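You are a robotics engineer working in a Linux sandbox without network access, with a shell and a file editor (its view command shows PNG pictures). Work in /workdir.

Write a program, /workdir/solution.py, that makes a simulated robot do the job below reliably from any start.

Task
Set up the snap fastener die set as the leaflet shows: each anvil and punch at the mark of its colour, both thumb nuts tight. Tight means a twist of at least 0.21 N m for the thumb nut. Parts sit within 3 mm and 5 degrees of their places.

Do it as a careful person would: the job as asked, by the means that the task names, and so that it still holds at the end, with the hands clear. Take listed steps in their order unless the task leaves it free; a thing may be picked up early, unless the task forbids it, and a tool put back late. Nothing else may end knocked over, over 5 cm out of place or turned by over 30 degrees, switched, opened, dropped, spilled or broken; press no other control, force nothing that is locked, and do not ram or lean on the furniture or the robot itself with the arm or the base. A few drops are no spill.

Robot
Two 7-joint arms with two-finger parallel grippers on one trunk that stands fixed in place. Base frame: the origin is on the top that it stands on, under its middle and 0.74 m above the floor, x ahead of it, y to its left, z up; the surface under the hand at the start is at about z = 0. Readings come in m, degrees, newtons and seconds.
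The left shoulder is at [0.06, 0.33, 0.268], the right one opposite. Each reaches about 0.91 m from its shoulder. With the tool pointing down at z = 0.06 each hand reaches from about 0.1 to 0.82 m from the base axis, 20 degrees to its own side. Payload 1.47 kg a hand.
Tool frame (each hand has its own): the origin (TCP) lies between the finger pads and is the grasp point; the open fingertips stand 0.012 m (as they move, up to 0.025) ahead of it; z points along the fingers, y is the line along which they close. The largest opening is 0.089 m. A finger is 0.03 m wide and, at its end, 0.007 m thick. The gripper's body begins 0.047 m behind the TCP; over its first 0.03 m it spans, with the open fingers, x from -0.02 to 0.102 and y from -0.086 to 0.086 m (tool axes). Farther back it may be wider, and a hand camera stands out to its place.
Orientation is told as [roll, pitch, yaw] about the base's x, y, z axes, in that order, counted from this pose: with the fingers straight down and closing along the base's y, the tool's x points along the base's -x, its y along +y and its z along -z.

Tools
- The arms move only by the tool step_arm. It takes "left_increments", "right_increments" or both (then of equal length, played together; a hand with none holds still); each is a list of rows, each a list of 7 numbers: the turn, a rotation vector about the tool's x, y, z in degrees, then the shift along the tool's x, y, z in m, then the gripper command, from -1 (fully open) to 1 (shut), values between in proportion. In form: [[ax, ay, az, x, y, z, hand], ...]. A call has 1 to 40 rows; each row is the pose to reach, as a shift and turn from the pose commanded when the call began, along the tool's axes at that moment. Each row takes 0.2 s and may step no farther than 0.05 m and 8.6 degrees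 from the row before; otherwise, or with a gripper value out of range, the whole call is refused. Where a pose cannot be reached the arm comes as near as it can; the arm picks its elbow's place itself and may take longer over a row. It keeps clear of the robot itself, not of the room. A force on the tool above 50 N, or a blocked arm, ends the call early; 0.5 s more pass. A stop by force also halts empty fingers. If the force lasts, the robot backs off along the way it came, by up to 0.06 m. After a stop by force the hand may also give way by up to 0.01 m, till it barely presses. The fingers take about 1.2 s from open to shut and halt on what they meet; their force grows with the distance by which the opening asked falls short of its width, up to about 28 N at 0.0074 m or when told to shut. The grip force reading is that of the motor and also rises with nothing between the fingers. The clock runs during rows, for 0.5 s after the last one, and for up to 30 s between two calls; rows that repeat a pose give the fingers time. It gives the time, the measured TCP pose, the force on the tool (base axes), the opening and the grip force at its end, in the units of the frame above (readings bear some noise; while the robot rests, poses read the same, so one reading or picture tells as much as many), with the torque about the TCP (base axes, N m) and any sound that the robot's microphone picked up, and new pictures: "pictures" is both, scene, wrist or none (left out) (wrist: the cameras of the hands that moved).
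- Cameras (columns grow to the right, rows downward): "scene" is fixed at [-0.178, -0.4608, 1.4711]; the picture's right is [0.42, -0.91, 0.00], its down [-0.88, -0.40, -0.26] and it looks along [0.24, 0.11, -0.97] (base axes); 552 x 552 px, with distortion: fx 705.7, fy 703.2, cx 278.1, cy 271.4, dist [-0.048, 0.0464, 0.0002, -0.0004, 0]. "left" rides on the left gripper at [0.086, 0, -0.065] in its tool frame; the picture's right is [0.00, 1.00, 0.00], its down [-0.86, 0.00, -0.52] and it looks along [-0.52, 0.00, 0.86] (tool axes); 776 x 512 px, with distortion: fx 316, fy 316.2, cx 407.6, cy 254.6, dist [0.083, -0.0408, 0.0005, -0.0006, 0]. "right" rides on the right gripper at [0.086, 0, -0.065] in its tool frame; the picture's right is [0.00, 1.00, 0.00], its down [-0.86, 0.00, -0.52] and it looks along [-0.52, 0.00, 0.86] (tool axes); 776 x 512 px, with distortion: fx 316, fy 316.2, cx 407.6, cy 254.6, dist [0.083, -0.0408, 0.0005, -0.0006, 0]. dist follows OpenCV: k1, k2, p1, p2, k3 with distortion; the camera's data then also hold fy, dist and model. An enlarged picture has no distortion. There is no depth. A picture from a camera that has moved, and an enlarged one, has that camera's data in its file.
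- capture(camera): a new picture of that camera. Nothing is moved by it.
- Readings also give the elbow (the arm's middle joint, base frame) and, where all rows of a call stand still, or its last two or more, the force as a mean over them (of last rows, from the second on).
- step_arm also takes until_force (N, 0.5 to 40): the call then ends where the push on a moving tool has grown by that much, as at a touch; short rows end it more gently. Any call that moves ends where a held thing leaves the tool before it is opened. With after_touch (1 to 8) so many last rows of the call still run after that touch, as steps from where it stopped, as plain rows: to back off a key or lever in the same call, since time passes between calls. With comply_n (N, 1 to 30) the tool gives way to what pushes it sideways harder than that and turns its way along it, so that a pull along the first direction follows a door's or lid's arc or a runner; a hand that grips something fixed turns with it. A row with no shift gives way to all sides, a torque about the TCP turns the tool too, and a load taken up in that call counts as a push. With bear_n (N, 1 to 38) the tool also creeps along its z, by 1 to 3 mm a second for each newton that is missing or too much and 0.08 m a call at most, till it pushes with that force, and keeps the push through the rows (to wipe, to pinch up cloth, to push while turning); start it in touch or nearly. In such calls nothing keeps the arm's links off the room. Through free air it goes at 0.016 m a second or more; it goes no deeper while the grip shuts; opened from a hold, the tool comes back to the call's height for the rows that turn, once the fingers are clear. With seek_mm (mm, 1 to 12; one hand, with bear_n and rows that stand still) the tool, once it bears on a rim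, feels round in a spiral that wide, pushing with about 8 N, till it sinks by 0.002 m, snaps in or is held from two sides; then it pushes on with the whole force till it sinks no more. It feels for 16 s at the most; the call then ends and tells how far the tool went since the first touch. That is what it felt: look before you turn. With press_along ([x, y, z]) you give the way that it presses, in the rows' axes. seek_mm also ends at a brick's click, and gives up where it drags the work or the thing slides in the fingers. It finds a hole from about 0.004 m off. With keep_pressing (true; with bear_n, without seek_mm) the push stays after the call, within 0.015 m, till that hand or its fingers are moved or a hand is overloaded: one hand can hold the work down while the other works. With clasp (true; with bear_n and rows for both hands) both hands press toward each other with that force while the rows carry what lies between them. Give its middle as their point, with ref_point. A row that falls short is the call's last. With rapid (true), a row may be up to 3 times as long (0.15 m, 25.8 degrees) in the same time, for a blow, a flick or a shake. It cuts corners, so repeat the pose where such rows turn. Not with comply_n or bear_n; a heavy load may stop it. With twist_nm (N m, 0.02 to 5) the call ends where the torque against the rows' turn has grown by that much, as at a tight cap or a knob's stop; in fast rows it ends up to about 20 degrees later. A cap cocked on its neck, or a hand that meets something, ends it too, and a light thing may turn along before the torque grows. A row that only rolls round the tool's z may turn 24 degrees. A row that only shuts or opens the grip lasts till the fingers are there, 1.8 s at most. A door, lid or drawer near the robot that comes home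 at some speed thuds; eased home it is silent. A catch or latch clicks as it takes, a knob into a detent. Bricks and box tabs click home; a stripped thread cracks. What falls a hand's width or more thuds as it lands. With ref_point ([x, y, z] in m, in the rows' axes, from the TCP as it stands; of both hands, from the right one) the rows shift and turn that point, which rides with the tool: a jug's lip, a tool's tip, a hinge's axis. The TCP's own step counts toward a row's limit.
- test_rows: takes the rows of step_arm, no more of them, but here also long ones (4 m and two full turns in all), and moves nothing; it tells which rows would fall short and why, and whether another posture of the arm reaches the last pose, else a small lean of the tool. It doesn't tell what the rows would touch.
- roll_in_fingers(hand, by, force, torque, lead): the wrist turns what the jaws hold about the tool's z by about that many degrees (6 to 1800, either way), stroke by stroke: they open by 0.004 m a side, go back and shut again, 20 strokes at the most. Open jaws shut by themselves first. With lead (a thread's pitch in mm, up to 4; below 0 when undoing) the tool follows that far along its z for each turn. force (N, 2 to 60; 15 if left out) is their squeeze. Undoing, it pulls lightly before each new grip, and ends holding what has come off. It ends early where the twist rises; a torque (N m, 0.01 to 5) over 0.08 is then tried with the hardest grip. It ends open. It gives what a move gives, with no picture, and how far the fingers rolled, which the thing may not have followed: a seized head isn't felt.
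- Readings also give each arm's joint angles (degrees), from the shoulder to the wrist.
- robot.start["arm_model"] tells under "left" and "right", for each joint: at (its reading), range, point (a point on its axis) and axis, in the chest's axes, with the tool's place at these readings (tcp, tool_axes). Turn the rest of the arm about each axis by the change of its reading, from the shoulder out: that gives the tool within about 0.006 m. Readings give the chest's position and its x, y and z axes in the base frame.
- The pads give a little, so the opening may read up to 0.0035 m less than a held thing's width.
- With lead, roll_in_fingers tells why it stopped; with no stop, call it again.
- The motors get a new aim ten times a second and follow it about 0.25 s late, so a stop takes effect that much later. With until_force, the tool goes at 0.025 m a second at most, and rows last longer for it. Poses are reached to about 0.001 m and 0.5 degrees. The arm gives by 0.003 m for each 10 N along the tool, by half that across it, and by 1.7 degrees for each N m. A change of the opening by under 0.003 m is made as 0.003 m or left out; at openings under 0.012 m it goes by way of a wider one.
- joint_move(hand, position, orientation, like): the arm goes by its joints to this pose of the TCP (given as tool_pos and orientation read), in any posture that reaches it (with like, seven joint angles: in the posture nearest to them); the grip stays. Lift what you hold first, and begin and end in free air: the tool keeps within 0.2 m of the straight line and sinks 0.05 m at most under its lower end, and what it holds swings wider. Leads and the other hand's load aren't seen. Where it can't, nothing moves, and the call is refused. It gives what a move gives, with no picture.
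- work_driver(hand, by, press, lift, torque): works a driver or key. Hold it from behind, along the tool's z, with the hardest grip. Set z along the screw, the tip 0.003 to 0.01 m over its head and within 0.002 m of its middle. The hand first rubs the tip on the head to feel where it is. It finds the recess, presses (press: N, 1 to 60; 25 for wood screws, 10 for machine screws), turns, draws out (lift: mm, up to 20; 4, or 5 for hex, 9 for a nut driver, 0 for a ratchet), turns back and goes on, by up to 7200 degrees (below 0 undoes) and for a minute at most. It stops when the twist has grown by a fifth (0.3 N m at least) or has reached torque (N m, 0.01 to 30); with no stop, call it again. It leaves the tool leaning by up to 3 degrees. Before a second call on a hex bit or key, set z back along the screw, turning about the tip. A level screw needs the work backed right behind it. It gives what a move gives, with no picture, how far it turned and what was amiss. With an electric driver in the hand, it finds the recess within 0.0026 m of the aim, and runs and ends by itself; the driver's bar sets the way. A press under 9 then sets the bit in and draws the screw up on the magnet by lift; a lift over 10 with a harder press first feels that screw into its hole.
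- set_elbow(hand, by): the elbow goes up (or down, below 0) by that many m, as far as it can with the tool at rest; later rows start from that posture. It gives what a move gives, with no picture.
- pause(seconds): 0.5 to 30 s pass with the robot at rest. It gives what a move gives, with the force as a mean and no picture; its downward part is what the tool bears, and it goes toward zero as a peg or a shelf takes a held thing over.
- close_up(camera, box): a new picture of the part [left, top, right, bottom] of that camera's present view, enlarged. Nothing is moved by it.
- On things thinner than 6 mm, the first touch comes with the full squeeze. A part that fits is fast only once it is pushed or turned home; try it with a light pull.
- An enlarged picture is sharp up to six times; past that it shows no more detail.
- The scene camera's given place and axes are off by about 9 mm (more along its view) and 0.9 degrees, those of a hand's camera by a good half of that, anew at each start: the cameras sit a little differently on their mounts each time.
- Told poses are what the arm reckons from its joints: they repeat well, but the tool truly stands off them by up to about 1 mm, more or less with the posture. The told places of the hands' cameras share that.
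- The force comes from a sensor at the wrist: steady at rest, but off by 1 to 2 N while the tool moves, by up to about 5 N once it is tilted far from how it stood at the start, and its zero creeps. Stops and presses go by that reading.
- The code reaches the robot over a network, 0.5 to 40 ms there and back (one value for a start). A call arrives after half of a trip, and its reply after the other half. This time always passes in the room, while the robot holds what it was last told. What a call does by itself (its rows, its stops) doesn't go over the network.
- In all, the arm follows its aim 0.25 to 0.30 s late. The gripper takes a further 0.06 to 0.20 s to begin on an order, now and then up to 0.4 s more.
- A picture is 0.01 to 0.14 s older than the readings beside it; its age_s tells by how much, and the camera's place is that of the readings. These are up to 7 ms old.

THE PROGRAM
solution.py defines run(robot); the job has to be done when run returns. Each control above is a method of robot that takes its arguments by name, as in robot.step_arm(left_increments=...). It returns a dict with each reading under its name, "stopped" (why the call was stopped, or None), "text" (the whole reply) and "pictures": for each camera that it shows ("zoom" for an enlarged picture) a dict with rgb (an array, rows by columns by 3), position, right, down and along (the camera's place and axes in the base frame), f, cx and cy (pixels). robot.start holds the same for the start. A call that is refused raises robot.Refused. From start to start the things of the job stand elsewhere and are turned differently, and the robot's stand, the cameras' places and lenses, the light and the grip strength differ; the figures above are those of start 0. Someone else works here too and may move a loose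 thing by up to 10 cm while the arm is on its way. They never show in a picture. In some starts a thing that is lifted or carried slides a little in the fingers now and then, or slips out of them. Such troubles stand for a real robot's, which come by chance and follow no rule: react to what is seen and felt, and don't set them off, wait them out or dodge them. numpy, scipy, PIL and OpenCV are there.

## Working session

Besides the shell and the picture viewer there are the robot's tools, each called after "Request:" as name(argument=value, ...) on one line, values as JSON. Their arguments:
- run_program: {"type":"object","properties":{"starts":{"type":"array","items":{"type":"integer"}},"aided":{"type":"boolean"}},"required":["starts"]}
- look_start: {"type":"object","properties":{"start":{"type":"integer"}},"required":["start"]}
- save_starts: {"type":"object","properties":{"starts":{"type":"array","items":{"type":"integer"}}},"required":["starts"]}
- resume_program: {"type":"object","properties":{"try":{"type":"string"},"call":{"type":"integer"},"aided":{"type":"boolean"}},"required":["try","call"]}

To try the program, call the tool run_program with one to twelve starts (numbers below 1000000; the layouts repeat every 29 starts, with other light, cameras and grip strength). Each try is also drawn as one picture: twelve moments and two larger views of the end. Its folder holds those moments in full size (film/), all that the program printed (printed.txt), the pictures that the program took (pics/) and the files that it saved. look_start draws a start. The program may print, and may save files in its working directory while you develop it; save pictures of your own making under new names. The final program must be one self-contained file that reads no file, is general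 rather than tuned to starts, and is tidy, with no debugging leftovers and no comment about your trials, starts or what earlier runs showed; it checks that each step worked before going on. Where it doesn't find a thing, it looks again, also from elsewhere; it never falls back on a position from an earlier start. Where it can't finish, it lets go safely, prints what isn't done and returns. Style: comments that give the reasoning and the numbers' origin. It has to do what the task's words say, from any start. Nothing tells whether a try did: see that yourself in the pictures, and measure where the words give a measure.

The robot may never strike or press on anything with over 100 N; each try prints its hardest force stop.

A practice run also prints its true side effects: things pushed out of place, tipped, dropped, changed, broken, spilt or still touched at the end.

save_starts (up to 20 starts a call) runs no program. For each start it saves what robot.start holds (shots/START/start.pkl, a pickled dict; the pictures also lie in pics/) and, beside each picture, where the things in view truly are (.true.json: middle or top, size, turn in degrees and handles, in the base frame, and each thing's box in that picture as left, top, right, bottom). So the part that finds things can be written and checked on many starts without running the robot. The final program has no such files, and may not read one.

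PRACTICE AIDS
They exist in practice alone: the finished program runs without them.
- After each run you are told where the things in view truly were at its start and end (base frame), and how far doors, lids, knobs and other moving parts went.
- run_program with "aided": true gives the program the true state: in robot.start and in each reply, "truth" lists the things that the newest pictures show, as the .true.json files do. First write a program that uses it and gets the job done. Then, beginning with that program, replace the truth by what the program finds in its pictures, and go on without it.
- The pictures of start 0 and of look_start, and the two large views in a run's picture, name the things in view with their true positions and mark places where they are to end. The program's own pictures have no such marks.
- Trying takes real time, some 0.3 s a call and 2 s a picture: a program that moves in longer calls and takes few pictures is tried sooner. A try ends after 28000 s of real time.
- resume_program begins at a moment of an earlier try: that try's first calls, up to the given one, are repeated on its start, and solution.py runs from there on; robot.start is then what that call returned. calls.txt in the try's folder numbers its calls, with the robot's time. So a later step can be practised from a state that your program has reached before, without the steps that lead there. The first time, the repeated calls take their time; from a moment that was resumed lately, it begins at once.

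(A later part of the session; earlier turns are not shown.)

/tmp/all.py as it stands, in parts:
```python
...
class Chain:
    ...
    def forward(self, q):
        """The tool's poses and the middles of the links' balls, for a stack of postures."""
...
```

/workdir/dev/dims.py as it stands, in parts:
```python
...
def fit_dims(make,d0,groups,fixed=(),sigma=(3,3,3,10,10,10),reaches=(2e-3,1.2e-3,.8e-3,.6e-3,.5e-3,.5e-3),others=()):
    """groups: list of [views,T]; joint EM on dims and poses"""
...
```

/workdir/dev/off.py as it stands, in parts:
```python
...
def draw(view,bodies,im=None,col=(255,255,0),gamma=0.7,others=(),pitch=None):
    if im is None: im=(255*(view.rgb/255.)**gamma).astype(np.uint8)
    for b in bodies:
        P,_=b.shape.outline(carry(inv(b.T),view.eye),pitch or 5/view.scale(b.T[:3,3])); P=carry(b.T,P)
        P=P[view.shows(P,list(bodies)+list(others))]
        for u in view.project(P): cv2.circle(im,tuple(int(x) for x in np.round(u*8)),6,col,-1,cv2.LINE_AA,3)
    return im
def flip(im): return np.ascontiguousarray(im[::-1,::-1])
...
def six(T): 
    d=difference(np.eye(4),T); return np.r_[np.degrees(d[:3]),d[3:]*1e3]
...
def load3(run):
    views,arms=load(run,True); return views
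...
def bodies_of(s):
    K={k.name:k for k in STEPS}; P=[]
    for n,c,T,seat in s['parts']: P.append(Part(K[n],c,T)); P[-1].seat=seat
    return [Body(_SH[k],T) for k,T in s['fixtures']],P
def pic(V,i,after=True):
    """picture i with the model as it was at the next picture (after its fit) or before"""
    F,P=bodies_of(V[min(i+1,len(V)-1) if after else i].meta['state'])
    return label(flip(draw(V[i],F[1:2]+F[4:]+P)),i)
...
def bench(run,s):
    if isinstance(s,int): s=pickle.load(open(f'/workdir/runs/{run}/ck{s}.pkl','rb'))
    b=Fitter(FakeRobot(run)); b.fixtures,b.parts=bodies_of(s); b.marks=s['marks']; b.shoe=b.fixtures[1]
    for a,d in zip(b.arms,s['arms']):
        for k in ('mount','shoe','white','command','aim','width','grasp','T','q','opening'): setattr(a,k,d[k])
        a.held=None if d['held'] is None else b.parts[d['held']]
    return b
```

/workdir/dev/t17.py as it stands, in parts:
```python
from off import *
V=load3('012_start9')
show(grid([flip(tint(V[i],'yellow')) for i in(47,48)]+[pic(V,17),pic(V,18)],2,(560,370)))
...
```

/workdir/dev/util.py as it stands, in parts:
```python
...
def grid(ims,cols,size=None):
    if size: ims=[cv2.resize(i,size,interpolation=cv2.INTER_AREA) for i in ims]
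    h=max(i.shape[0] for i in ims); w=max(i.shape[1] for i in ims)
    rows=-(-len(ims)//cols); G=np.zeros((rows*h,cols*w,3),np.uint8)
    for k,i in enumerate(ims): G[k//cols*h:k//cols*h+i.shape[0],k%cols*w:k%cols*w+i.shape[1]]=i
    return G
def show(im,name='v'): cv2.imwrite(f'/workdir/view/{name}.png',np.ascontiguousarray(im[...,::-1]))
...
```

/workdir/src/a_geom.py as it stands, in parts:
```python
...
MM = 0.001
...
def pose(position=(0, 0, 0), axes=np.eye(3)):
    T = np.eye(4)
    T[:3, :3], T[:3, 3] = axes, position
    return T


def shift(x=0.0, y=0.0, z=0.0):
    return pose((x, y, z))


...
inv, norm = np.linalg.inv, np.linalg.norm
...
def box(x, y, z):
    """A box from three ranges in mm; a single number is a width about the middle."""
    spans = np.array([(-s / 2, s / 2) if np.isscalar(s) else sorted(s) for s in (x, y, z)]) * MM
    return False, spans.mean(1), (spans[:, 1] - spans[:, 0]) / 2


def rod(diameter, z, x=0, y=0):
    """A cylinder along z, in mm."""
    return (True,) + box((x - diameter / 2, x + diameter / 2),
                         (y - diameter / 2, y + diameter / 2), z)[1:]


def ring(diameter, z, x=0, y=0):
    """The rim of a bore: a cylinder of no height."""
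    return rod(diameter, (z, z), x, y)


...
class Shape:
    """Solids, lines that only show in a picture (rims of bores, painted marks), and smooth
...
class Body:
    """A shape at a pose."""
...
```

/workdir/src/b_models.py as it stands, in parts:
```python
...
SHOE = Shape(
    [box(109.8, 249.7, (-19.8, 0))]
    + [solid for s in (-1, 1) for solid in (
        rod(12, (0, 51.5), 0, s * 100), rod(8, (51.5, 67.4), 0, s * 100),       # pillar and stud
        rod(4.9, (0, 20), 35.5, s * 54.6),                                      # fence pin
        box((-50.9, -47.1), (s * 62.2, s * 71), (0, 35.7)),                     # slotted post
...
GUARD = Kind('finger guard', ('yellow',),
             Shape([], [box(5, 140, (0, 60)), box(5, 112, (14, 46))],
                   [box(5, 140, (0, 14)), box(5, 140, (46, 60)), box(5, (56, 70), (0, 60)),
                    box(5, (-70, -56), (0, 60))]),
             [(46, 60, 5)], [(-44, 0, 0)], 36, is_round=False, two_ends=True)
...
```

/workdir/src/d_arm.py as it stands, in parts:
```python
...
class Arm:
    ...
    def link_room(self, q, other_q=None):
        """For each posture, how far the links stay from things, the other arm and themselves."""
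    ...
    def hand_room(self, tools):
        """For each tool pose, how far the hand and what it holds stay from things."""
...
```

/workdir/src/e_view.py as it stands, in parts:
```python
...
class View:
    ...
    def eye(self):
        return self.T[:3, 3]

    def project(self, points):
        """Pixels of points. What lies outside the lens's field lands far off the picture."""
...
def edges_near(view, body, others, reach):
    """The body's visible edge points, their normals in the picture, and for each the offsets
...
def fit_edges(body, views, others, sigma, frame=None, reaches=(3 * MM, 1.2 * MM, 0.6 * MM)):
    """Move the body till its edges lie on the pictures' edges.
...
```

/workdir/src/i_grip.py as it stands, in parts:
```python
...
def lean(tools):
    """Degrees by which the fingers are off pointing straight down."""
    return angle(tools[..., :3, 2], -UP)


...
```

```bash
cd /workdir/runs/013_start9 && grep -v -e identify -e "on table" log.txt | cut -c1-200 | head -150
```

```text
[ 129s c121 #2] == checkpoint 121 anvil 0
[ 152s c125 #2] pick green anvil left aside cost 549 slant 80 width 0.022 gap 0.007 lean 10
[ 154s c127 #3]   hover green anvil score 0.88 moved [-0.38  0.29 -0.02] turned [-0.35 -1.17 -0.  ]
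[ 174s c141 #5] examine green [0.39 0.4  0.01] [array([0.39, 0.4 , 0.01])] green anvil
[ 174s c141 #5] == checkpoint 141 anvil 1
[ 182s c143 #5] pick blue anvil left direct cost 60 slant 0 width 0.022 gap 0.007 lean 0
[ 183s c145 #6]   hover blue anvil score 0.82 moved [ 0.09 -0.12  0.58] turned [ 0.17  0.   -0.  ]
[ 193s c152 #6] insert blue anvil left cost 34 drop 0.0018 lean 0
[ 194s c153 #7]   held blue anvil score 0.93 0.93 change [-0.28 -0.55 -0.    0.58 -0.15  0.6 ]
[ 197s c156 #8]   held blue anvil score 0.89 0.89 change [-0.17  0.12 -0.   -0.29 -0.05 -0.01]
[ 197s c156 #8]   shoe 0.9 [ 0.    0.   -0.03  0.11  0.02  0.58]
[ 199s c158 #8]   down: height 1.5463815316000065 off [0.08 0.04] force [-0.1  0.1 -0.6] [-0.03 -0.01 -0.01]
[ 202s c162 #9]   seated blue anvil 0.99 [ 0.16 -0.16  0.    0.22 -1.07  0.99]
[ 202s c162 #9] == checkpoint 162 anvil 2
[ 218s c172 #9] pick red anvil right direct cost 60 slant 0 width 0.022 gap 0.007 lean 0
[ 220s c174 #10]   hover red anvil score 0.93 moved [ 0.08 -0.47 -0.02] turned [-0.1  -0.14 -0.  ]
[ 229s c181 #10] insert red anvil right cost 34 drop 0.0018 lean 0
[ 232s c182 #11]   held red anvil score 0.64 0.64 change [-0.   -0.6  -0.    0.16  0.07  0.65]
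[ 236s c185 #12]   held red anvil score 0.7 0.7 change [-0.11 -0.07 -0.    0.    0.43  0.26]
[ 236s c185 #12]   shoe 0.76 [-0.   -0.    0.06  0.14  0.13 -0.48]
[ 238s c187 #12]   down: height 1.6635789575884796 off [-0.03  0.61] force [ 0.   0.2 -0.1] [-0.03  0.    0.01]
[ 242s c191 #13]   seated red anvil 0.99 [-0.3  -0.21 -0.   -0.38  0.81  0.95]
[ 242s c191 #13] == checkpoint 191 anvil 0
[ 268s c198 #13] pick green anvil left handover cost 386 slant 90 width 0.0096 gap 0.007 lean 0
[ 270s c200 #14]   hover green anvil score 0.74 moved [-0.29  0.13 -0.11] turned [-0.26 -0.08 -0.  ]
[ 275s c205 #15]   held green anvil score 0.75 0.75 change [-0.    0.32  0.04  0.13  0.01 -0.66]
[ 291s c216 #16]   held green anvil score 0.85 0.85 change [ 0.01 -0.25  0.08  1.02 -1.05  2.21]
[ 291s c216 #16] handover green anvil at [0.32 0.12 0.13] leans 44.999999999999986 44.684603075679675 cost 34.06388992191075
[ 293s c218 #17]   hover green anvil score 0.85 moved [0.31 0.18 0.03] turned [ 0.   -0.04 -0.  ]
[ 309s c228 #17]    refused joint_move right it found no way there; nothing moved [ -18.7   26.2   56.3  128.3 -124.9  -19.7 -110. ] [ -46.22   42.61   81.49  142.89  -93.78   23.94 -111.  ] [0.32 0.0
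[ 311s c229 #17]    refused joint_move right it found no way there; nothing moved [ -15.    15.4   52.2  124.5 -125.9  -29.9 -100.9] [ -34.11   33.1    73.36  134.32 -103.25    7.12 -114.3 ] [0.32 0.0
[ 311s c229 #17] TROUBLE green anvil the green anvil cannot be seated from this grip File "solution.py", line 1657, in insert
[ 311s c229 #17] == checkpoint 229 trouble
[ 333s c248 #19] examine green [0.15 0.16 0.02] [array([0.15, 0.15, 0.01])] green anvil
[ 333s c248 #19] == checkpoint 248 anvil 0
[ 376s c257 #19] pick green anvil left handover cost 386 slant 90 width 0.0096 gap 0.007 lean 0
[ 378s c259 #20]   hover green anvil score 0.78 moved [-0.07  0.86  0.25] turned [-0.04 -0.21 -0.  ]
[ 384s c264 #21]   held green anvil score 0.79 0.79 change [ 0.   -0.01  0.02  1.24 -0.08  0.01]
[ 393s c269 #22]   held green anvil score 0.94 0.94 change [-0.01 -0.09  0.21  1.69  0.44  2.1 ]
[ 393s c269 #22] handover green anvil at [0.22 0.   0.13] leans 45.0 52.24175106912754 cost 26.232034648383326
[ 395s c271 #23]   hover green anvil score 0.97 moved [ 0.14 -0.27  0.14] turned [-0.04 -0.01 -0.  ]
[ 414s c284 #23] insert green anvil right cost 34 drop 0.0018 lean 0
[ 416s c285 #24]   held green anvil score 0.62 0.75 change [ -0.04 -27.13  -0.03   3.93  -0.39  -0.2 ]
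[ 421s c288 #25]   held green anvil score 0.61 0.8 change [ -0.03 -12.7   -0.02   7.49  -0.04  -7.25]
[ 421s c288 #25]   shoe 0.81 [-0.   -0.   -0.04  0.5   0.07 -0.03]
[ 425s c290 #25]   down: height 19.535715313332485 off [-1.61  3.61] force [0.2 0.  0.6] [-0.04  0.   -0.04]
[ 446s c291 #25]   seek: height 19.33571531333249 off [-4.11  3.71] force [ 2.  -2.7  9.2] [-0.15 -0.13 -0.06]
[ 450s c295 #26]   seated green anvil 0.11 [ 0.2   0.41 -0.    0.93  0.69  0.36]
[ 450s c295 #26] == checkpoint 295 cloth fence 0
[ 458s c301 #26] pick white cloth fence left direct cost 80 slant 0 width 0.016 gap 0.007 lean 0
[ 460s c303 #27]   hover white cloth fence score 0.98 moved [ 0.59  0.37 -0.27] turned [ 0.13 -0.25 -0.01]
[ 467s c308 #27] insert white cloth fence left cost 50 drop 0.006 lean 0
[ 467s c309 #28]   held white cloth fence score 0.93 0.93 change [-0.07  0.19 -0.39 -0.14 -0.42 -0.98]
[ 470s c312 #29]   held white cloth fence score 0.97 0.97 change [ 0.   -0.14 -0.05  0.17  0.1   0.38]
[ 470s c312 #29]   shoe 0.86 [-0.    0.   -0.03  0.01 -0.34  0.7 ]
[ 473s c314 #29]   down: height 5.990091684400879 off [ 0.13 -0.19] force [ 0.2 -0.1 -0.6] [-0.01  0.04 -0.01]
[ 476s c318 #30]   seated white cloth fence 0.97 [ 0.37 -0.23 -0.12  0.28 -0.82 -0.39]
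[ 476s c318 #30] == checkpoint 318 pillar spacer 0
[ 480s c320 #30] pick black pillar spacer left direct cost 27 slant 0 width 0.022 gap 0.007 lean 0
[ 482s c322 #31]   hover black pillar spacer score 0.91 moved [-0.01 -0.45  0.53] turned [ 0.14  0.1  -0.  ]
[ 487s c326 #31] TROUBLE black pillar spacer the black pillar spacer has slipped out File "solution.py", line 1546, in carry_on
[ 487s c326 #31] == checkpoint 326 trouble
[ 505s c339 #34]    posture off right [ 61.8   4.3 -18.3 120.8  -5.7  54.6 -93.2] [ 71.96   4.67 -28.68 120.75  -4.56  54.54 -94.  ]
[ 509s c342 #36] examine black [ 0.45 -0.04  0.01] [array([ 0.45, -0.04,  0.01])] black pillar spacer
[ 509s c342 #36] == checkpoint 342 pillar spacer 1
[ 529s c344 #36] pick black pillar spacer right direct cost 264 slant 60 width 0.022 gap 0.007 lean 30
[ 531s c346 #37]   hover black pillar spacer score 0.98 moved [-0.41 -0.52 -0.03] turned [0.11 0.17 0.  ]
[ 544s c354 #37] insert black pillar spacer right cost 150 drop 0.0 lean 60
[ 545s c355 #38]   held black pillar spacer score 0.97 0.97 change [-0.01 -0.39  0.01  1.12  0.15  0.05]
[ 548s c358 #39]   held black pillar spacer score 0.88 0.88 change [ 0.02 -0.98  0.   -1.93 -0.17  1.49]
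[ 548s c358 #39]   shoe 0.97 [-0.    0.   -0.01 -0.98  0.46  0.29]
[ 553s c360 #39]   down: height -1.0112786305210841 off [ 0.03 -0.49] force [-0.5  0.5 -0.8] [0.   0.02 0.02]
[ 556s c364 #40]   seated black pillar spacer 0.96 [-0.7  -0.91  0.    0.12 -0.25 -0.21]
[ 556s c364 #40] == checkpoint 364 pillar spacer 0
[ 563s c368 #40] pick black pillar spacer right direct cost 27 slant 0 width 0.022 gap 0.007 lean 0
[ 564s c370 #41]   hover black pillar spacer score 0.83 moved [0.53 0.27 0.39] turned [-0.04  0.01 -0.  ]
[ 573s c376 #41] insert black pillar spacer right cost 0 drop 0.0 lean 0
[ 573s c377 #42]   held black pillar spacer score 0.94 0.94 change [-0.01  2.14  0.   -1.87  0.11  0.44]
[ 576s c380 #43]   held black pillar spacer score 0.88 0.88 change [-0.14 -0.57  0.01 -0.67 -0.15  0.9 ]
[ 576s c380 #43]   shoe 0.87 [-0.   -0.   -0.02  0.12  0.34 -0.07]
[ 580s c382 #43]   down: height 27.612832019212775 off [-0.57 -0.46] force [ 0.1  1.  -1.1] [-0.14  0.01  0.01]
[ 587s c383 #43]   seek: height -1.7871679807872214 off [-1.87 -1.16] force [-0.6  0.2  0.6] [-0.07 -0.08  0.  ]
[ 590s c387 #44]   seated black pillar spacer 0.95 [-0.2   0.22 -0.   -0.27 -0.69  0.12]
[ 590s c387 #44] == checkpoint 387 guide plate 0
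[ 597s c391 #44] pick white guide plate right direct cost 40 slant 0 width 0.036000000000000004 gap 0.007 lean 0
[ 598s c393 #45]   hover white guide plate score 0.85 moved [-0.24 -0.57 -0.01] turned [-0.09  0.03  0.02]
[ 609s c400 #45] insert white guide plate right cost 0 drop 0.0 lean 0
[ 609s c401 #46]   held white guide plate score 0.82 0.82 change [ 0.07 -0.05  0.13  0.17 -0.02 -0.27]
[ 612s c404 #47]   held white guide plate score 0.82 0.82 change [0.04 0.02 0.   0.29 0.14 0.05]
[ 613s c404 #47]   shoe 0.93 [-0.    0.   -0.01 -0.33 -0.17  0.  ]
[ 617s c406 #47]   down: height -0.38132794420096816 off [0.08 0.3 ] force [ 0.3  0.5 -1.6] [-0.06 -0.07 -0.02]
[ 620s c410 #48]   seated white guide plate 0.81 [-0.22  0.08 -0.21  0.06  0.59 -0.25]
[ 620s c410 #48] == checkpoint 410 thumb nut 0
[ 627s c414 #48] pick yellow thumb nut right direct cost 12 slant 0 width 0.029500000000000002 gap 0.007 lean 0
[ 628s c416 #49]   hover yellow thumb nut score 0.86 moved [-0.33 -0.07 -0.01] turned [-0.83 -0.09 -0.  ]
[ 638s c422 #49] insert yellow thumb nut right cost 0 drop 0.0 lean 0
[ 639s c423 #50]   held yellow thumb nut score 0.95 0.95 change [ 0.07  0.55 -0.   -0.28 -0.06  0.36]
[ 642s c426 #51]   held yellow thumb nut score 0.93 0.93 change [ 0.11  0.03 -0.    0.34  0.12  0.76]
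[ 642s c426 #51]   shoe 0.93 [-0.   -0.   -0.05  0.92  0.21  0.16]
[ 644s c428 #51]   down: height 6.287668999021167 off [-0.55  0.06] force [-1.  -0.2 -0.3] [-0.02 -0.06  0.  ]
[ 703s c429 #51]   roll  [-0.3   0.31  3.39]
[ 764s c430 #51]   roll  [-0.81  0.34  1.9 ]
[ 846s c431 #51]   roll  [-0.67 -0.15 -0.61]
[ 865s c432 #51]   roll  [-0.95 -0.21 -0.71]
[ 868s c436 #52]   seated yellow thumb nut 0.85 [-0.13  0.18 -0.   -0.69  0.06 -0.87]
[ 868s c436 #52] == checkpoint 436 thumb nut 1
[ 904s c463 #61] examine yellow [ 0.38 -0.46  0.01] [array([ 0.38, -0.46,  0.01])] yellow thumb nut
[ 907s c465 #61] pick yellow thumb nut right direct cost 12 slant 0 width 0.029500000000000002 gap 0.007 lean 0
[ 909s c467 #62]   hover yellow thumb nut score 0.89 moved [-0.04 -0.26 -0.05] turned [-0.84 -0.69 -0.  ]
[ 913s c471 #62] TROUBLE yellow thumb nut the yellow thumb nut has slipped out File "solution.py", line 1546, in carry_on
[ 913s c471 #62] == checkpoint 471 trouble
[ 930s c484 #67] examine yellow [ 0.37 -0.53  0.01] [array([ 0.37, -0.53,  0.01])] yellow thumb nut
[ 930s c484 #67] == checkpoint 484 thumb nut 1
[ 934s c486 #67] pick yellow thumb nut right handover cost 315 slant 180 width 0.029500000000000002 gap 0.007 lean 0
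[ 935s c488 #68]   hover yellow thumb nut score 0.9 moved [ 0.3  -0.6   0.53] turned [-0.46 -0.03  0.  ]
[ 941s c493 #69]   held yellow thumb nut score 0.82 0.82 change [-0.03 -1.26 -0.   -0.7   0.16  0.29]
[ 942s c494 #69] TROUBLE yellow thumb nut no place where the hands can pass the yellow thumb nut File "solution.py", line 1641, in hand_over
[ 942s c494 #69] == checkpoint 494 trouble
[ 956s c504 #71] examine yellow [ 0.39 -0.5   0.01] [] yellow thumb nut
[ 956s c504 #71] == checkpoint 504 thumb nut 1
[ 959s c506 #71] pick yellow thumb nut right handover cost 315 slant 180 width 0.029500000000000002 gap 0.007 lean 0
[ 961s c508 #72]   hover yellow thumb nut score 0.89 moved [0.64 0.69 0.93] turned [ 0.02  0.19 -0.  ]
[ 967s c513 #73]   held yellow thumb nut score 0.85 0.85 change [-0.04 -0.85 -0.   -0.61  0.11  0.22]
[ 968s c514 #73] TROUBLE yellow thumb nut no place where the hands can pass the yellow thumb nut File "solution.py", line 1641, in hand_over
[ 968s c514 #73] == checkpoint 514 trouble
[ 982s c524 #75] examine yellow [ 0.39 -0.5   0.01] [] yellow thumb nut
[ 982s c524 #75] == checkpoint 524 thumb nut 1
[ 986s c526 #75] pick yellow thumb nut right direct cost 39 slant 0 width 0.029500000000000002 gap 0.007 lean 0
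[ 987s c528 #76]   hover yellow thumb nut score 0.73 moved [-0.03 -0.55 -0.28] turned [-0.37 -0.32 -0.  ]
[ 997s c534 #76] insert yellow thumb nut right cost 0 drop 0.0 lean 0
[ 998s c535 #77]   held yellow thumb nut score 0.71 0.71 change [ 0.06  1.2  -0.   -0.39 -0.09 -0.11]
[1002s c538 #78]   held yellow thumb nut score 0.75 0.75 change [-0.01 -0.27 -0.   -0.51  0.2   0.48]
[1002s c538 #78]   shoe 0.95 [-0.   -0.   -0.02 -0.12  0.07  0.02]
[1005s c540 #78]   down: height 1.2929701433071343 off [0.16 0.11] force [0.1 0.7 0.4] [-0.13  0.   -0.03]
[1067s c541 #78]   roll  [-0.37  0.64 -1.92]
[1134s c542 #78]   roll  [-0.46  1.36 -4.02]
[1178s c543 #78]   roll  [-0.52 -1.1  -5.62]
[1181s c547 #79]   seated yellow thumb nut 0.77 [-0.43  0.13 -0.    0.08  0.43 -5.94]
[1181s c547 #79] == checkpoint 547 urethane spring 0
[1187s c552 #79] pick orange urethane spring right direct cost 17 slant 0 width 0.025 gap 0.007 lean 0
[1189s c554 #80]   hover orange urethane spring score 0.91 moved [-0.21  0.16 -0.51] turned [ 0.46 -0.38 -0.  ]
[1201s c562 #80] insert orange urethane spring right cost 0 drop 0.0 lean 0
[1202s c563 #81]   held orange urethane spring score 0.98 0.98 change [ 0.03  0.8  -0.   -1.69  0.41  1.26]
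[1206s c566 #82]   held orange urethane spring score 0.88 0.88 change [ 0.07  0.03  0.01  0.11 -0.36 -0.2 ]
[1206s c566 #82]   shoe 0.75 [-0.    0.   -0.05  0.06  0.02  0.15]
[1209s c568 #82]   down: height 3.730130176401919 off [0.3 0.3] force [-0.1  0.2  0.8] [-0.01  0.    0.  ]
[1218s c569 #82]   seek: height -1.669869823598083 off [0.5 2.4] force [-0.6 -0.3  1.8] [-0.02 -0.08  0.01]
[1221s c573 #83]   seated orange urethane spring 0.96 [ 0.66  0.2  -0.    0.74  1.11 -0.66]
[1221s c573 #83] == checkpoint 573 urethane spring 1
[1241s c589 #83] TROUBLE orange urethane spring no way to grip the orange urethane spring File "solution.py", line 1540, in pick
```

View /workdir/runs/013_start9/film.png

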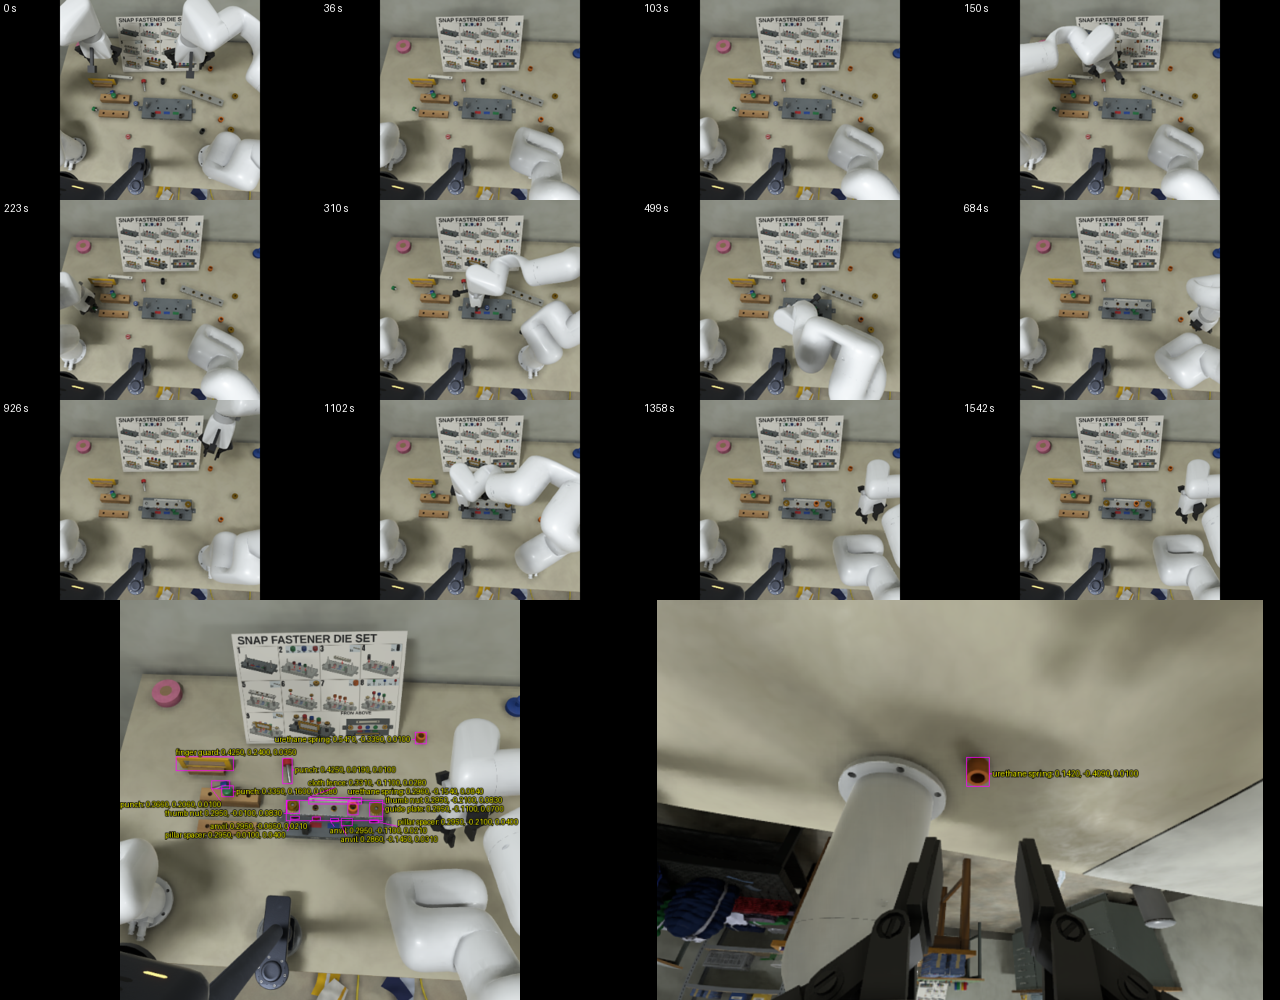

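```bash
cd /workdir/runs/013_start9 && grep refused log.txt | cut -c80-400; grep -E "^(326|383|429|432|471|569|291) " replies.txt | cut -c1-900; cd ../../dev; cat > t19.py <<'E'
from off import *
V=load3('013_start9')
show(grid([pic(V,10,0),pic(V,23,0),pic(V,23,1),pic(V,41,0),pic(V,80,0),pic(V,65,1),pic(V,73,1),pic(V,74,1),pic(V,75,0)],3,(560,370)))
E
python3 t19.py
```

```text
ed [ -18.7   26.2   56.3  128.3 -124.9  -19.7 -110. ] [ -46.22   42.61   81.49  142.89  -93.78   23.94 -111.  ] [0.32 0.07 0.15] [0.38510577668248375, 0.006591389764125932, 0.09922235964253467]
ed [ -15.    15.4   52.2  124.5 -125.9  -29.9 -100.9] [ -34.11   33.1    73.36  134.32 -103.25    7.12 -114.3 ] [0.32 0.07 0.2 ] [0.3912709349070165, 0.0700565659352177, 0.14498637608324622]
291 right step_arm {'right_increments': (3, [0.0, -0.0, 0.0, 0.0, -0.0, 0.0, 1.0]), 'bear_n': 12, 'seek_mm': 3, 'press_along': [-0.6427922870825216, -0.0013426917786897906, 0.7660393415784916]} [[0.2813, -0.1417, 0.0489], [2.0, -2.7, 9.2], [-0.15, -0.13, -0.06], 0.0216] None ['the right tool went since the first touch: [-0.0024, -0.0001, 0.0]']
326 left step_arm {'left_increments': (5, [0.0, 0.0, -0.0, 0.0, 0.0, -0.07, 1.0])} [[0.4493, -0.0798, 0.1185], [0.4, -0.3, -0.4], [0.03, 0.07, -0.02], 0.0] stopped in row 5 (left hand): the held thing left the tool; the commanded pose is now the measured one []
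383 right step_arm {'right_increments': (3, [-0.0, 0.0, -0.0, 0.0, 0.0, 0.0, 1.0]), 'bear_n': 12, 'seek_mm': 3, 'press_along': [0.027398546569218668, 0.002649879858540242, 0.9996210771000327]} [[0.2959, -0.2096, 0.0668], [-0.6, 0.2, 0.6], [-0.07, -0.08, 0.0], 0.0216] stopped in row 3 (right hand): it sank and bears again, or is held from two sides; the commanded pose is now the measured one ['the right tool went since the first touch: [-0.001, -0.0007, -0.0244]']
429 right roll_in_fingers {'hand': 'right', 'by': 1800, 'force': 15, 'torque': 0.3, 'lead': 1.25} [[0.2955, -0.2099, 0.1083], [-0.4, 0.5, -0.5], [-0.08, -0.07, 0.0], 0.0445] None ['fingers rolled: 869.0', 'strokes: 8']
432 right roll_in_fingers {'hand': 'right', 'by': 1800, 'force': 15, 'torque': 0.3, 'lead': 1.25} [[0.2948, -0.2103, 0.1042], [-0.2, 0.7, -0.5], [-0.12, -0.05, 0.01], 0.0445] the twist at the wrist rose to the torque asked for ['fingers rolled: 1.0', 'strokes: 2']
471 right step_arm {'right_increments': (5, [0.0, 0.0, 0.0, 0.0, 0.0, -0.07, 1.0])} [[0.3837, -0.4629, 0.0998], [-0.1, 0.1, -0.1], [-0.03, -0.02, -0.01], 0.0] stopped in row 5 (right hand): the held thing left the tool; the commanded pose is now the measured one []
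569 right step_arm {'right_increments': (3, [-0.0, -0.0, 0.0, 0.0, -0.0, 0.0, 1.0]), 'bear_n': 12, 'seek_mm': 3, 'press_along': [0.014450793947915864, -0.0017650358507624937, 0.9998940239859024]} [[0.2959, -0.1547, 0.1032], [-0.6, -0.3, 1.8], [-0.02, -0.08, 0.01], 0.0245] stopped in row 3 (right hand): it sank and bears again, or is held from two sides; the commanded pose is now the measured one ['the right tool went since the first touch: [0.0002, 0.002, -0.005]']
```

View /workdir/view/v.png

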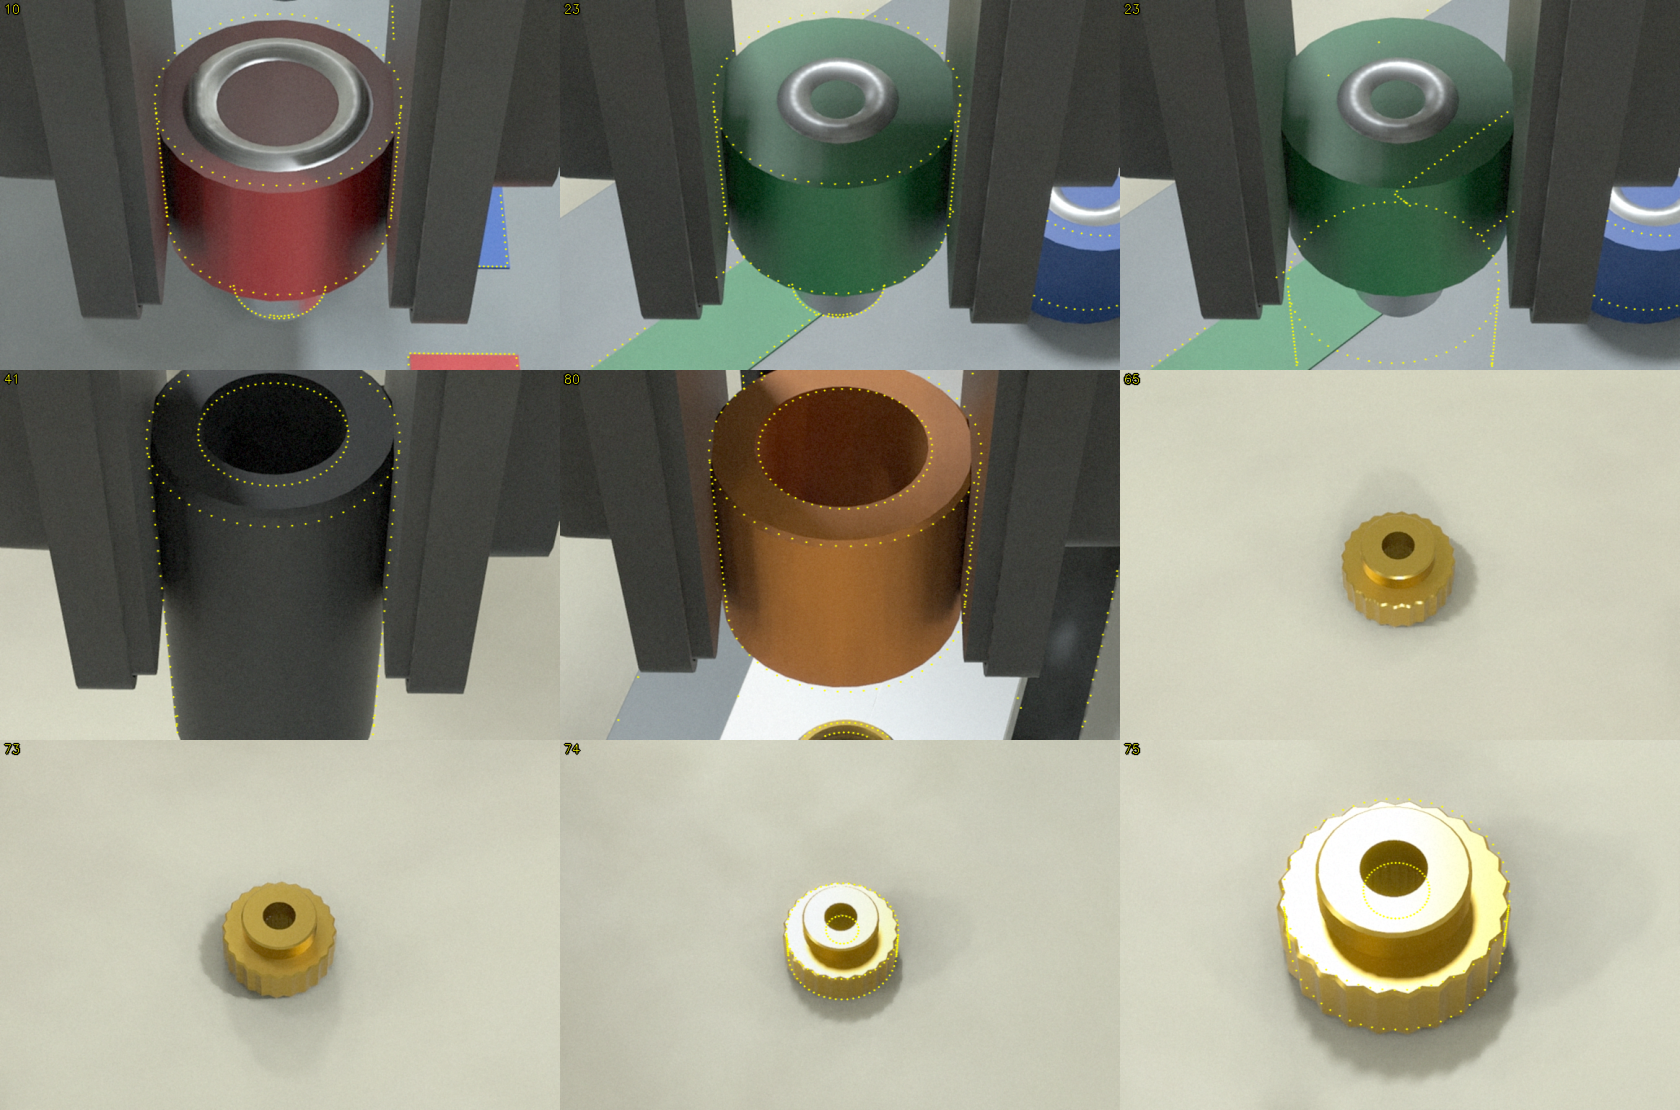

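```bash
cd /workdir/dev; cat > t20.py <<'E'
from off import *
V=load3('013_start9'); V0=load3('012_start9')
for h in('left','right'): print(h,six([v for v in V if v.arm.name==h][0].arm.mount))
for v in [v for v in V0[:13] if v.tag=='zoom']+V[2:83]:
    s=v.meta['state'] if v in V else V[2].meta['state']
    F,P=bodies_of(s); S=Body(SHOE,s['arms'][v.arm.name=='right']['shoe'])
    P=P if v in V else []
    f=edges_near(v,S,P,1e-3)
    if v.tag!='zoom' or not f or len(f[0])<150: continue
    c=f[0].mean(0); fr=pose(c,v.T[:3,:3])
    T,sh=fit_edges(S,[v],P,(.01,.01,.1,2,2,8),fr,np.array([3,2,1,.6,.5])*MM)
    print(v.meta['n'],v.arm.name,len(f[0]),round(sh,2),'dist',round(norm(c-v.eye),3),'f',round(v.focus[0]),six(inv(fr)@T@inv(S.T)@fr)[3:])
show(grid([pic(V,6,0),pic(V,10,0),pic(V,12,0),pic(V,8,0)],2,(776,512)))
E
python3 t20.py
```

```text
left [ 0.    0.06 -0.52  0.96 -0.12 -2.47]
right [  0.25  -0.28  -0.54  -0.91  -3.48 -13.95]
1 left 718 0.88 dist 0.281 f 620 [-0.14 -0.12 -0.13]
2 left 575 0.86 dist 0.284 f 499 [-0.05 -0.15  0.47]
3 left 698 0.87 dist 0.292 f 618 [ 0.02  0.2  -0.19]
4 left 590 0.86 dist 0.283 f 499 [ 0.14  0.09 -0.06]
9 right 716 0.89 dist 0.28 f 615 [ 0.25  0.32 -0.22]
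10 right 571 0.87 dist 0.289 f 441 [ 0.11 -0.12  0.18]
11 right 680 0.88 dist 0.296 f 613 [-0.07 -0.07  0.12]
12 right 549 0.89 dist 0.285 f 494 [-0.31 -0.12  0.1 ]
7 left 234 0.88 dist 0.141 f 889 [-0.18  0.32 -0.95]
11 right 306 0.77 dist 0.117 f 1146 [ 0.03 -0.3   0.34]
24 right 457 0.8 dist 0.135 f 809 [-0.35 -0.25  0.04]
27 left 342 0.87 dist 0.192 f 506 [-0.28  0.26 -0.7 ]
28 left 359 0.85 dist 0.177 f 505 [-0.1   0.08 -0.9 ]
29 left 327 0.86 dist 0.188 f 652 [ 0.02 -0.44 -1.54]
38 right 292 0.87 dist 0.217 f 815 [-0.09 -1.09  0.05]
39 right 158 0.88 dist 0.181 f 1906 [ 0.33 -1.07  0.07]
42 right 490 0.87 dist 0.21 f 904 [-0.26 -0.25 -0.03]
44 right 161 0.88 dist 0.226 f 395 [-0.62 -0.55 -0.61]
47 right 260 0.87 dist 0.197 f 383 [ 0.4  -0.27  0.25]
50 right 206 0.91 dist 0.196 f 997 [ 0.01 -0.67 -0.71]
78 right 239 0.93 dist 0.233 f 1892 [ 0.28 -0.31 -2.38]
81 right 235 0.76 dist 0.188 f 1021 [-0.05  0.09 -0.12]
```

View /workdir/view/v.png

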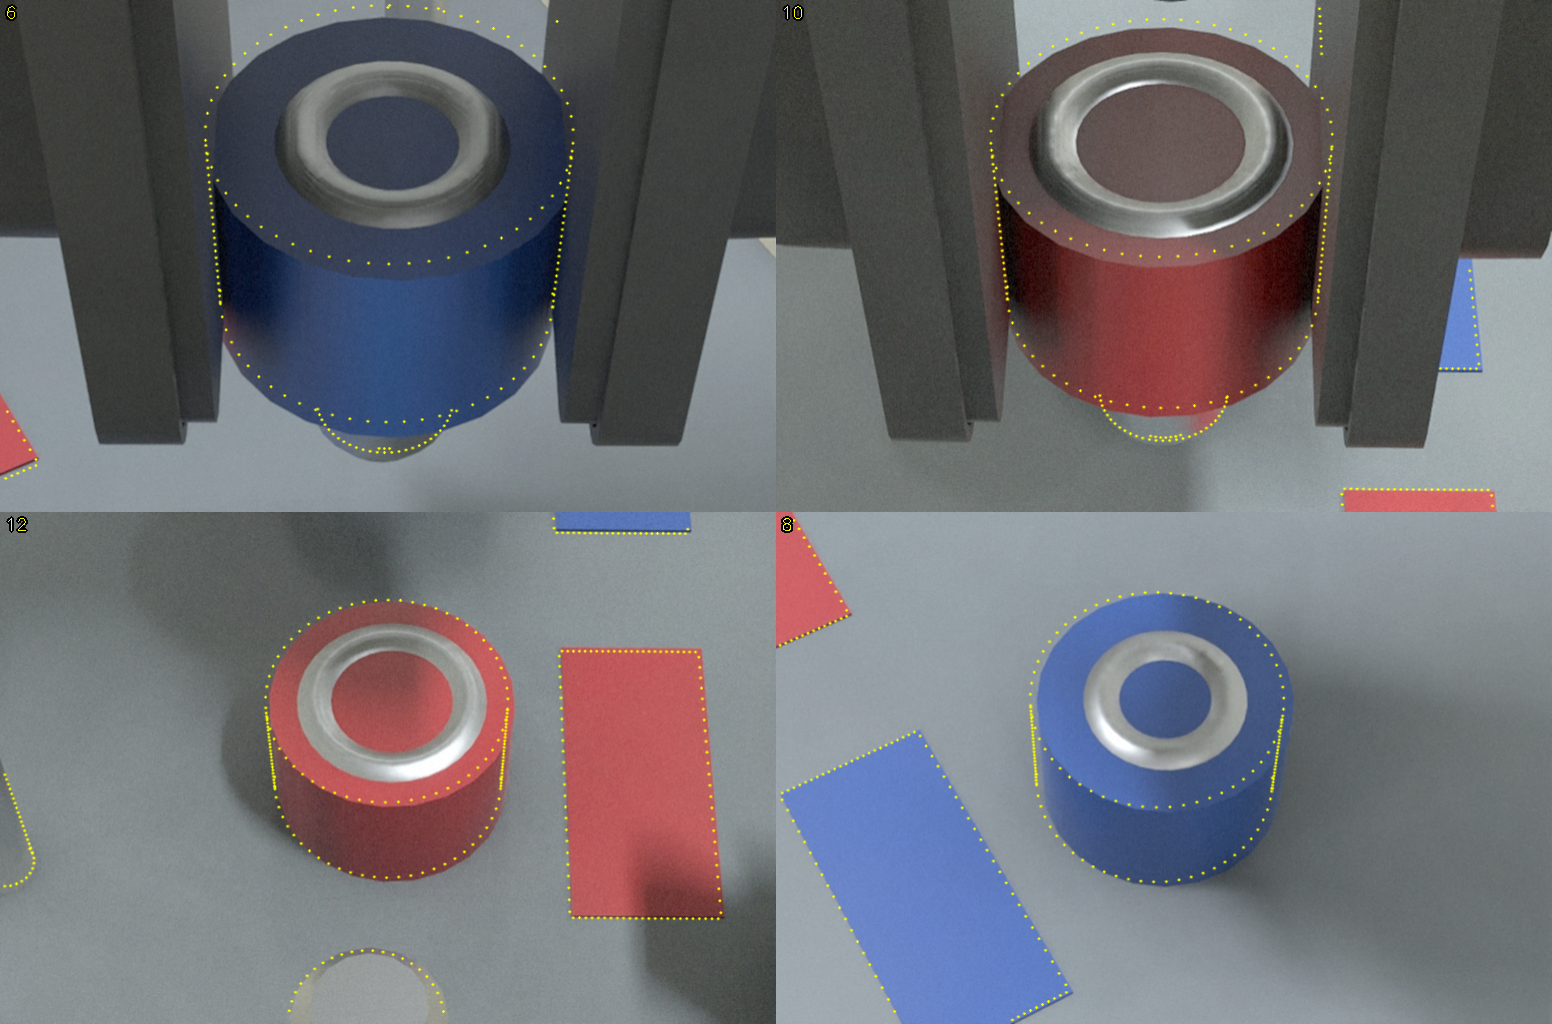

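```bash
cd /workdir/dev; cat > t21.py <<'E'
from off import *
V=load3('013_start9'); b=bench('013_start9',V[5].meta['state']); L,R=b.arms
def sv(c,q):
    tools=c.forward(q+np.r_[[np.zeros(7)],0.05*np.eye(7)])[0]; D=inv(tools[0])@tools[1:]
    J=np.c_[0.3*D[:,[2,0,1],[1,2,0]],D[:,:3,3]].T/np.radians(0.05)
    return np.linalg.svd(J)[1][-1]
for c,q in((R,[-46.22,42.61,81.49,142.89,-93.78,23.94,-111]),(R,[-34.11,33.1,73.36,134.32,-103.25,7.12,-114.3]),(L,[-8.05,-2.8,11.8,146,-88.5,-14,-118])):
    q=np.array(q); print(round(sv(c.chain,q),3), c.link_room(q), c.hand_room(c.chain.forward(q)[0]), lean(c.chain.forward(q)[0]))
s=[(round(sv(b.arms[v.arm.name=='right'].chain,v.meta['q']),3),v.meta['q'].round().tolist()) for v in V]
print(sorted(s)[:8], np.median([x[0] for x in s]))
E
python3 t21.py; grep -E "^(20[5-9]|21[0-6]|22[4-9]|23[0-2]) " ../runs/013_start9/replies.txt | cut -c1-150
```

```text
0.066 [-0.02] [-0.02] [31.46]
0.038 [-0.03] [-0.03] [42.19]
0.007 [0.04] [0.06] [39.09]
[(np.float64(0.033), [-7.0, 11.0, 86.0, 139.0, -17.0, 41.0, 1.0]), (np.float64(0.039), [132.0, -14.0, -92.0, 99.0, 2.0, 83.0, -100.0]), (np.float64(0.043), [-32.0, 14.0, 62.0, 132.0, -122.0, -32.0, -110.0]), (np.float64(0.043), [-31.0, 14.0, 62.0, 132.0, -123.0, -32.0, -110.0]), (np.float64(0.06), [-10.0, -25.0, 70.0, 163.0, -5.0, 32.0, 107.0]), (np.float64(0.061), [61.0, -24.0, -61.0, 154.0, 148.0, -42.0, -18.0]), (np.float64(0.069), [111.0, -26.0, -68.0, 138.0, 150.0, -56.0, 49.0]), (np.float64(0.074), [-7.0, -32.0, 82.0, 155.0, -6.0, 48.0, 118.0])] 0.119
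205 left close_up  [None, None, None, None] None []
206 right step_arm {'right_increments': (2, [0.0, 0.0, 0.0, -0.0, 0.0, 0.0, 0.1892])} [[0.1601, -0.6201, 0.3298], [0.3, 0.3, 0.0], [-0.04, 0.04, 0.01]
207 left joint_move  [[0.4908, 0.3564, 0.12], [0.2, -0.2, -0.2], [-0.01, 0.02, 0.02], 0.0092] None []
208 left joint_move  [[0.4824, 0.2123, 0.1225], [0.0, 0.4, -0.1], [-0.02, 0.01, -0.06], 0.0092] None []
209 left joint_move  [[0.3199, 0.1198, 0.13], [-0.7, 1.4, -0.4], [-0.08, -0.02, 0.02], 0.0092] None []
210 right joint_move  [[0.16, -0.6204, 0.4505], [0.6, 0.6, -0.2], [-0.09, 0.09, 0.01], 0.0356] None []
211 right joint_move  [[0.2454, -0.7204, 0.3897], [-0.2, 0.0, 0.1], [0.01, -0.06, 0.03], 0.0356] None []
212 right joint_move  [[0.5283, -0.5814, 0.3026], [0.5, 1.0, 0.0], [-0.08, 0.0, -0.09], 0.0356] None []
213 right joint_move  [[0.6147, -0.1714, 0.3402], [0.1, 1.2, -0.1], [-0.09, 0.01, -0.14], 0.0356] None []
214 right joint_move  [[0.3199, 0.0344, 0.3109], [-0.4, 0.7, -0.3], [-0.06, -0.04, -0.05], 0.0356] None []
215 right joint_move  [[0.3195, 0.0342, 0.1908], [0.1, 0.4, 0.0], [-0.07, 0.02, 0.01], 0.0356] None []
216 right close_up  [None, None, None, None] None []
224 left step_arm {'left_increments': (1, [-0.0, 0.0, 0.0, -0.0, 0.0, -0.035, 0.6261])} [[0.3193, 0.159, 0.1692], [-0.6, 1.2, -0.1], [-0.07, -0.02, 0.
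225 left joint_move  [[0.531, 0.3276, 0.24], [-0.2, 0.1, 0.3], [-0.01, -0.05, -0.03], 0.0164] None []
226 left joint_move  [[0.5088, 0.5769, 0.3742], [0.7, -0.9, 0.2], [0.02, -0.02, 0.18], 0.0164] None []
227 left joint_move  [[0.3164, 0.697, 0.3866], [0.6, -1.0, -0.1], [0.08, 0.03, 0.12], 0.0164] None []
228 left joint_move  [[0.1599, 0.6196, 0.3299], [0.3, -0.1, -0.3], [-0.01, 0.04, -0.02], 0.0164] None []
229 right joint_move  [[0.3219, 0.074, 0.1978], [-0.4, 0.6, -0.8], [-0.05, -0.03, -0.05], 0.0216] None []
230 right joint_move  [[0.1494, 0.1468, 0.0994], [0.1, 0.3, -1.1], [0.01, 0.02, 0.0], 0.0216] None []
231 right step_arm {'right_increments': (2, [0.0, 0.0, -0.0, 0.0352, 0.0002, 0.0355, 1.0])} [[0.1495, 0.1468, 0.0492], [-0.2, -0.2, -0.6], [0.01, -0.0
232 right step_arm {'right_increments': (1, [0.0, 0.0, -0.0, 0.0155, 0.0001, 0.0156, 1.0]), 'until_force': 4} [[0.1495, 0.1472, 0.0315], [-0.5, 0.5, 0
```

```bash
cd /workdir/dev; cat > t22.py <<'E'
from dims import *
V=load3('013_start9'); V0=load3('012_start9')
def part(v,name,nxt=None):
    F,P=bodies_of((nxt or v).meta['state']); c=[p for p in P if p.kind.name==name]
    return min(c,key=lambda p:norm(v.project(p.middle)-v.size/2)).T
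sg=(1,1,0.01,2,2,0.3)
z=shift(z=0.0005)
fit_dims(lambda d:Shape([rod(d['D'],(12,d['H'])),rod(9.6,(1.2,12))]),dict(D=22,H=26),[[[V[i]],z@part(V[i],'anvil')] for i in(8,12)],sigma=sg)
fit_dims(lambda d:Shape([rod(d['D'],(0,d['H']))],[ring(d['b'],d['H'])]),dict(D=22,H=40,b=13),[[[V[i]],z@part(V[i],'pillar spacer')] for i in(39,43)],sigma=sg)
fit_dims(lambda d:Shape([rod(d['D'],(0,d['H']))],[ring(d['b'],d['H'])]),dict(D=25,H=20,b=16),[[[V[79]],part(V[79],'urethane spring')],[[V[82]],z@part(V[82],'urethane spring')]],sigma=sg)
fit_dims(lambda d:Shape([rod(d['D'],(d['h'],d['H'])),rod(d['c'],(0,d['h']))],[ring(d['b'],d['H']),ring(d['b'],0)]),dict(D=29.5,H=17,h=6,c=18.5,b=8.6),[[[V[i]],part(V[i],'thumb nut')] for i in(48,61,67,71)],sigma=sg)
G=[p for p in bodies_of(V[2].meta['state'])[1] if p.kind is GUARD][0]
H=bodies_of(V[2].meta['state'])[0][-1]
mk=lambda d:Shape([],[box(d['t'],d['L'],(0,d['H'])),box(d['t'],d['l'],(d['a'],d['b']))],[box(d['t'],d['L'],(0,d['a'])),box(d['t'],d['L'],(d['b'],d['H'])),box(d['t'],(d['l']/2,d['L']/2),(0,d['H'])),box(d['t'],(-d['l']/2,-d['L']/2),(0,d['H']))])
g=[[V0[17:19],G.T]]
d=fit_dims(mk,dict(t=5,L=140,H=60,l=112,a=14,b=46),g,sigma=(1,1,1,2,2,0.3),others=[H]); print(g[0][1][:3,3]*1e3,H.T[:3,3]*1e3)
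show(grid([flip(draw(v,[Body(mk(d),g[0][1]),H],pitch=.004)) for v in V0[17:19]],2))
E
python3 t22.py
```

```text
D=21.93(0.05) H=26.00(2.00)
D=21.94(0.07) H=38.19(0.30) b=12.58(0.09)
D=24.82(0.06) H=20.00(2.00) b=15.74(0.07)
D=29.55(0.05) H=17.00(2.00) h=6.00(2.00) c=19.56(0.06) b=8.65(0.07)
t=4.42(0.04) L=139.20(0.10) H=60.81(0.30) l=111.41(0.10) a=14.30(0.30) b=46.45(0.33)
[424.01 240.41   4.21] [423.78 240.41   0.  ]
```

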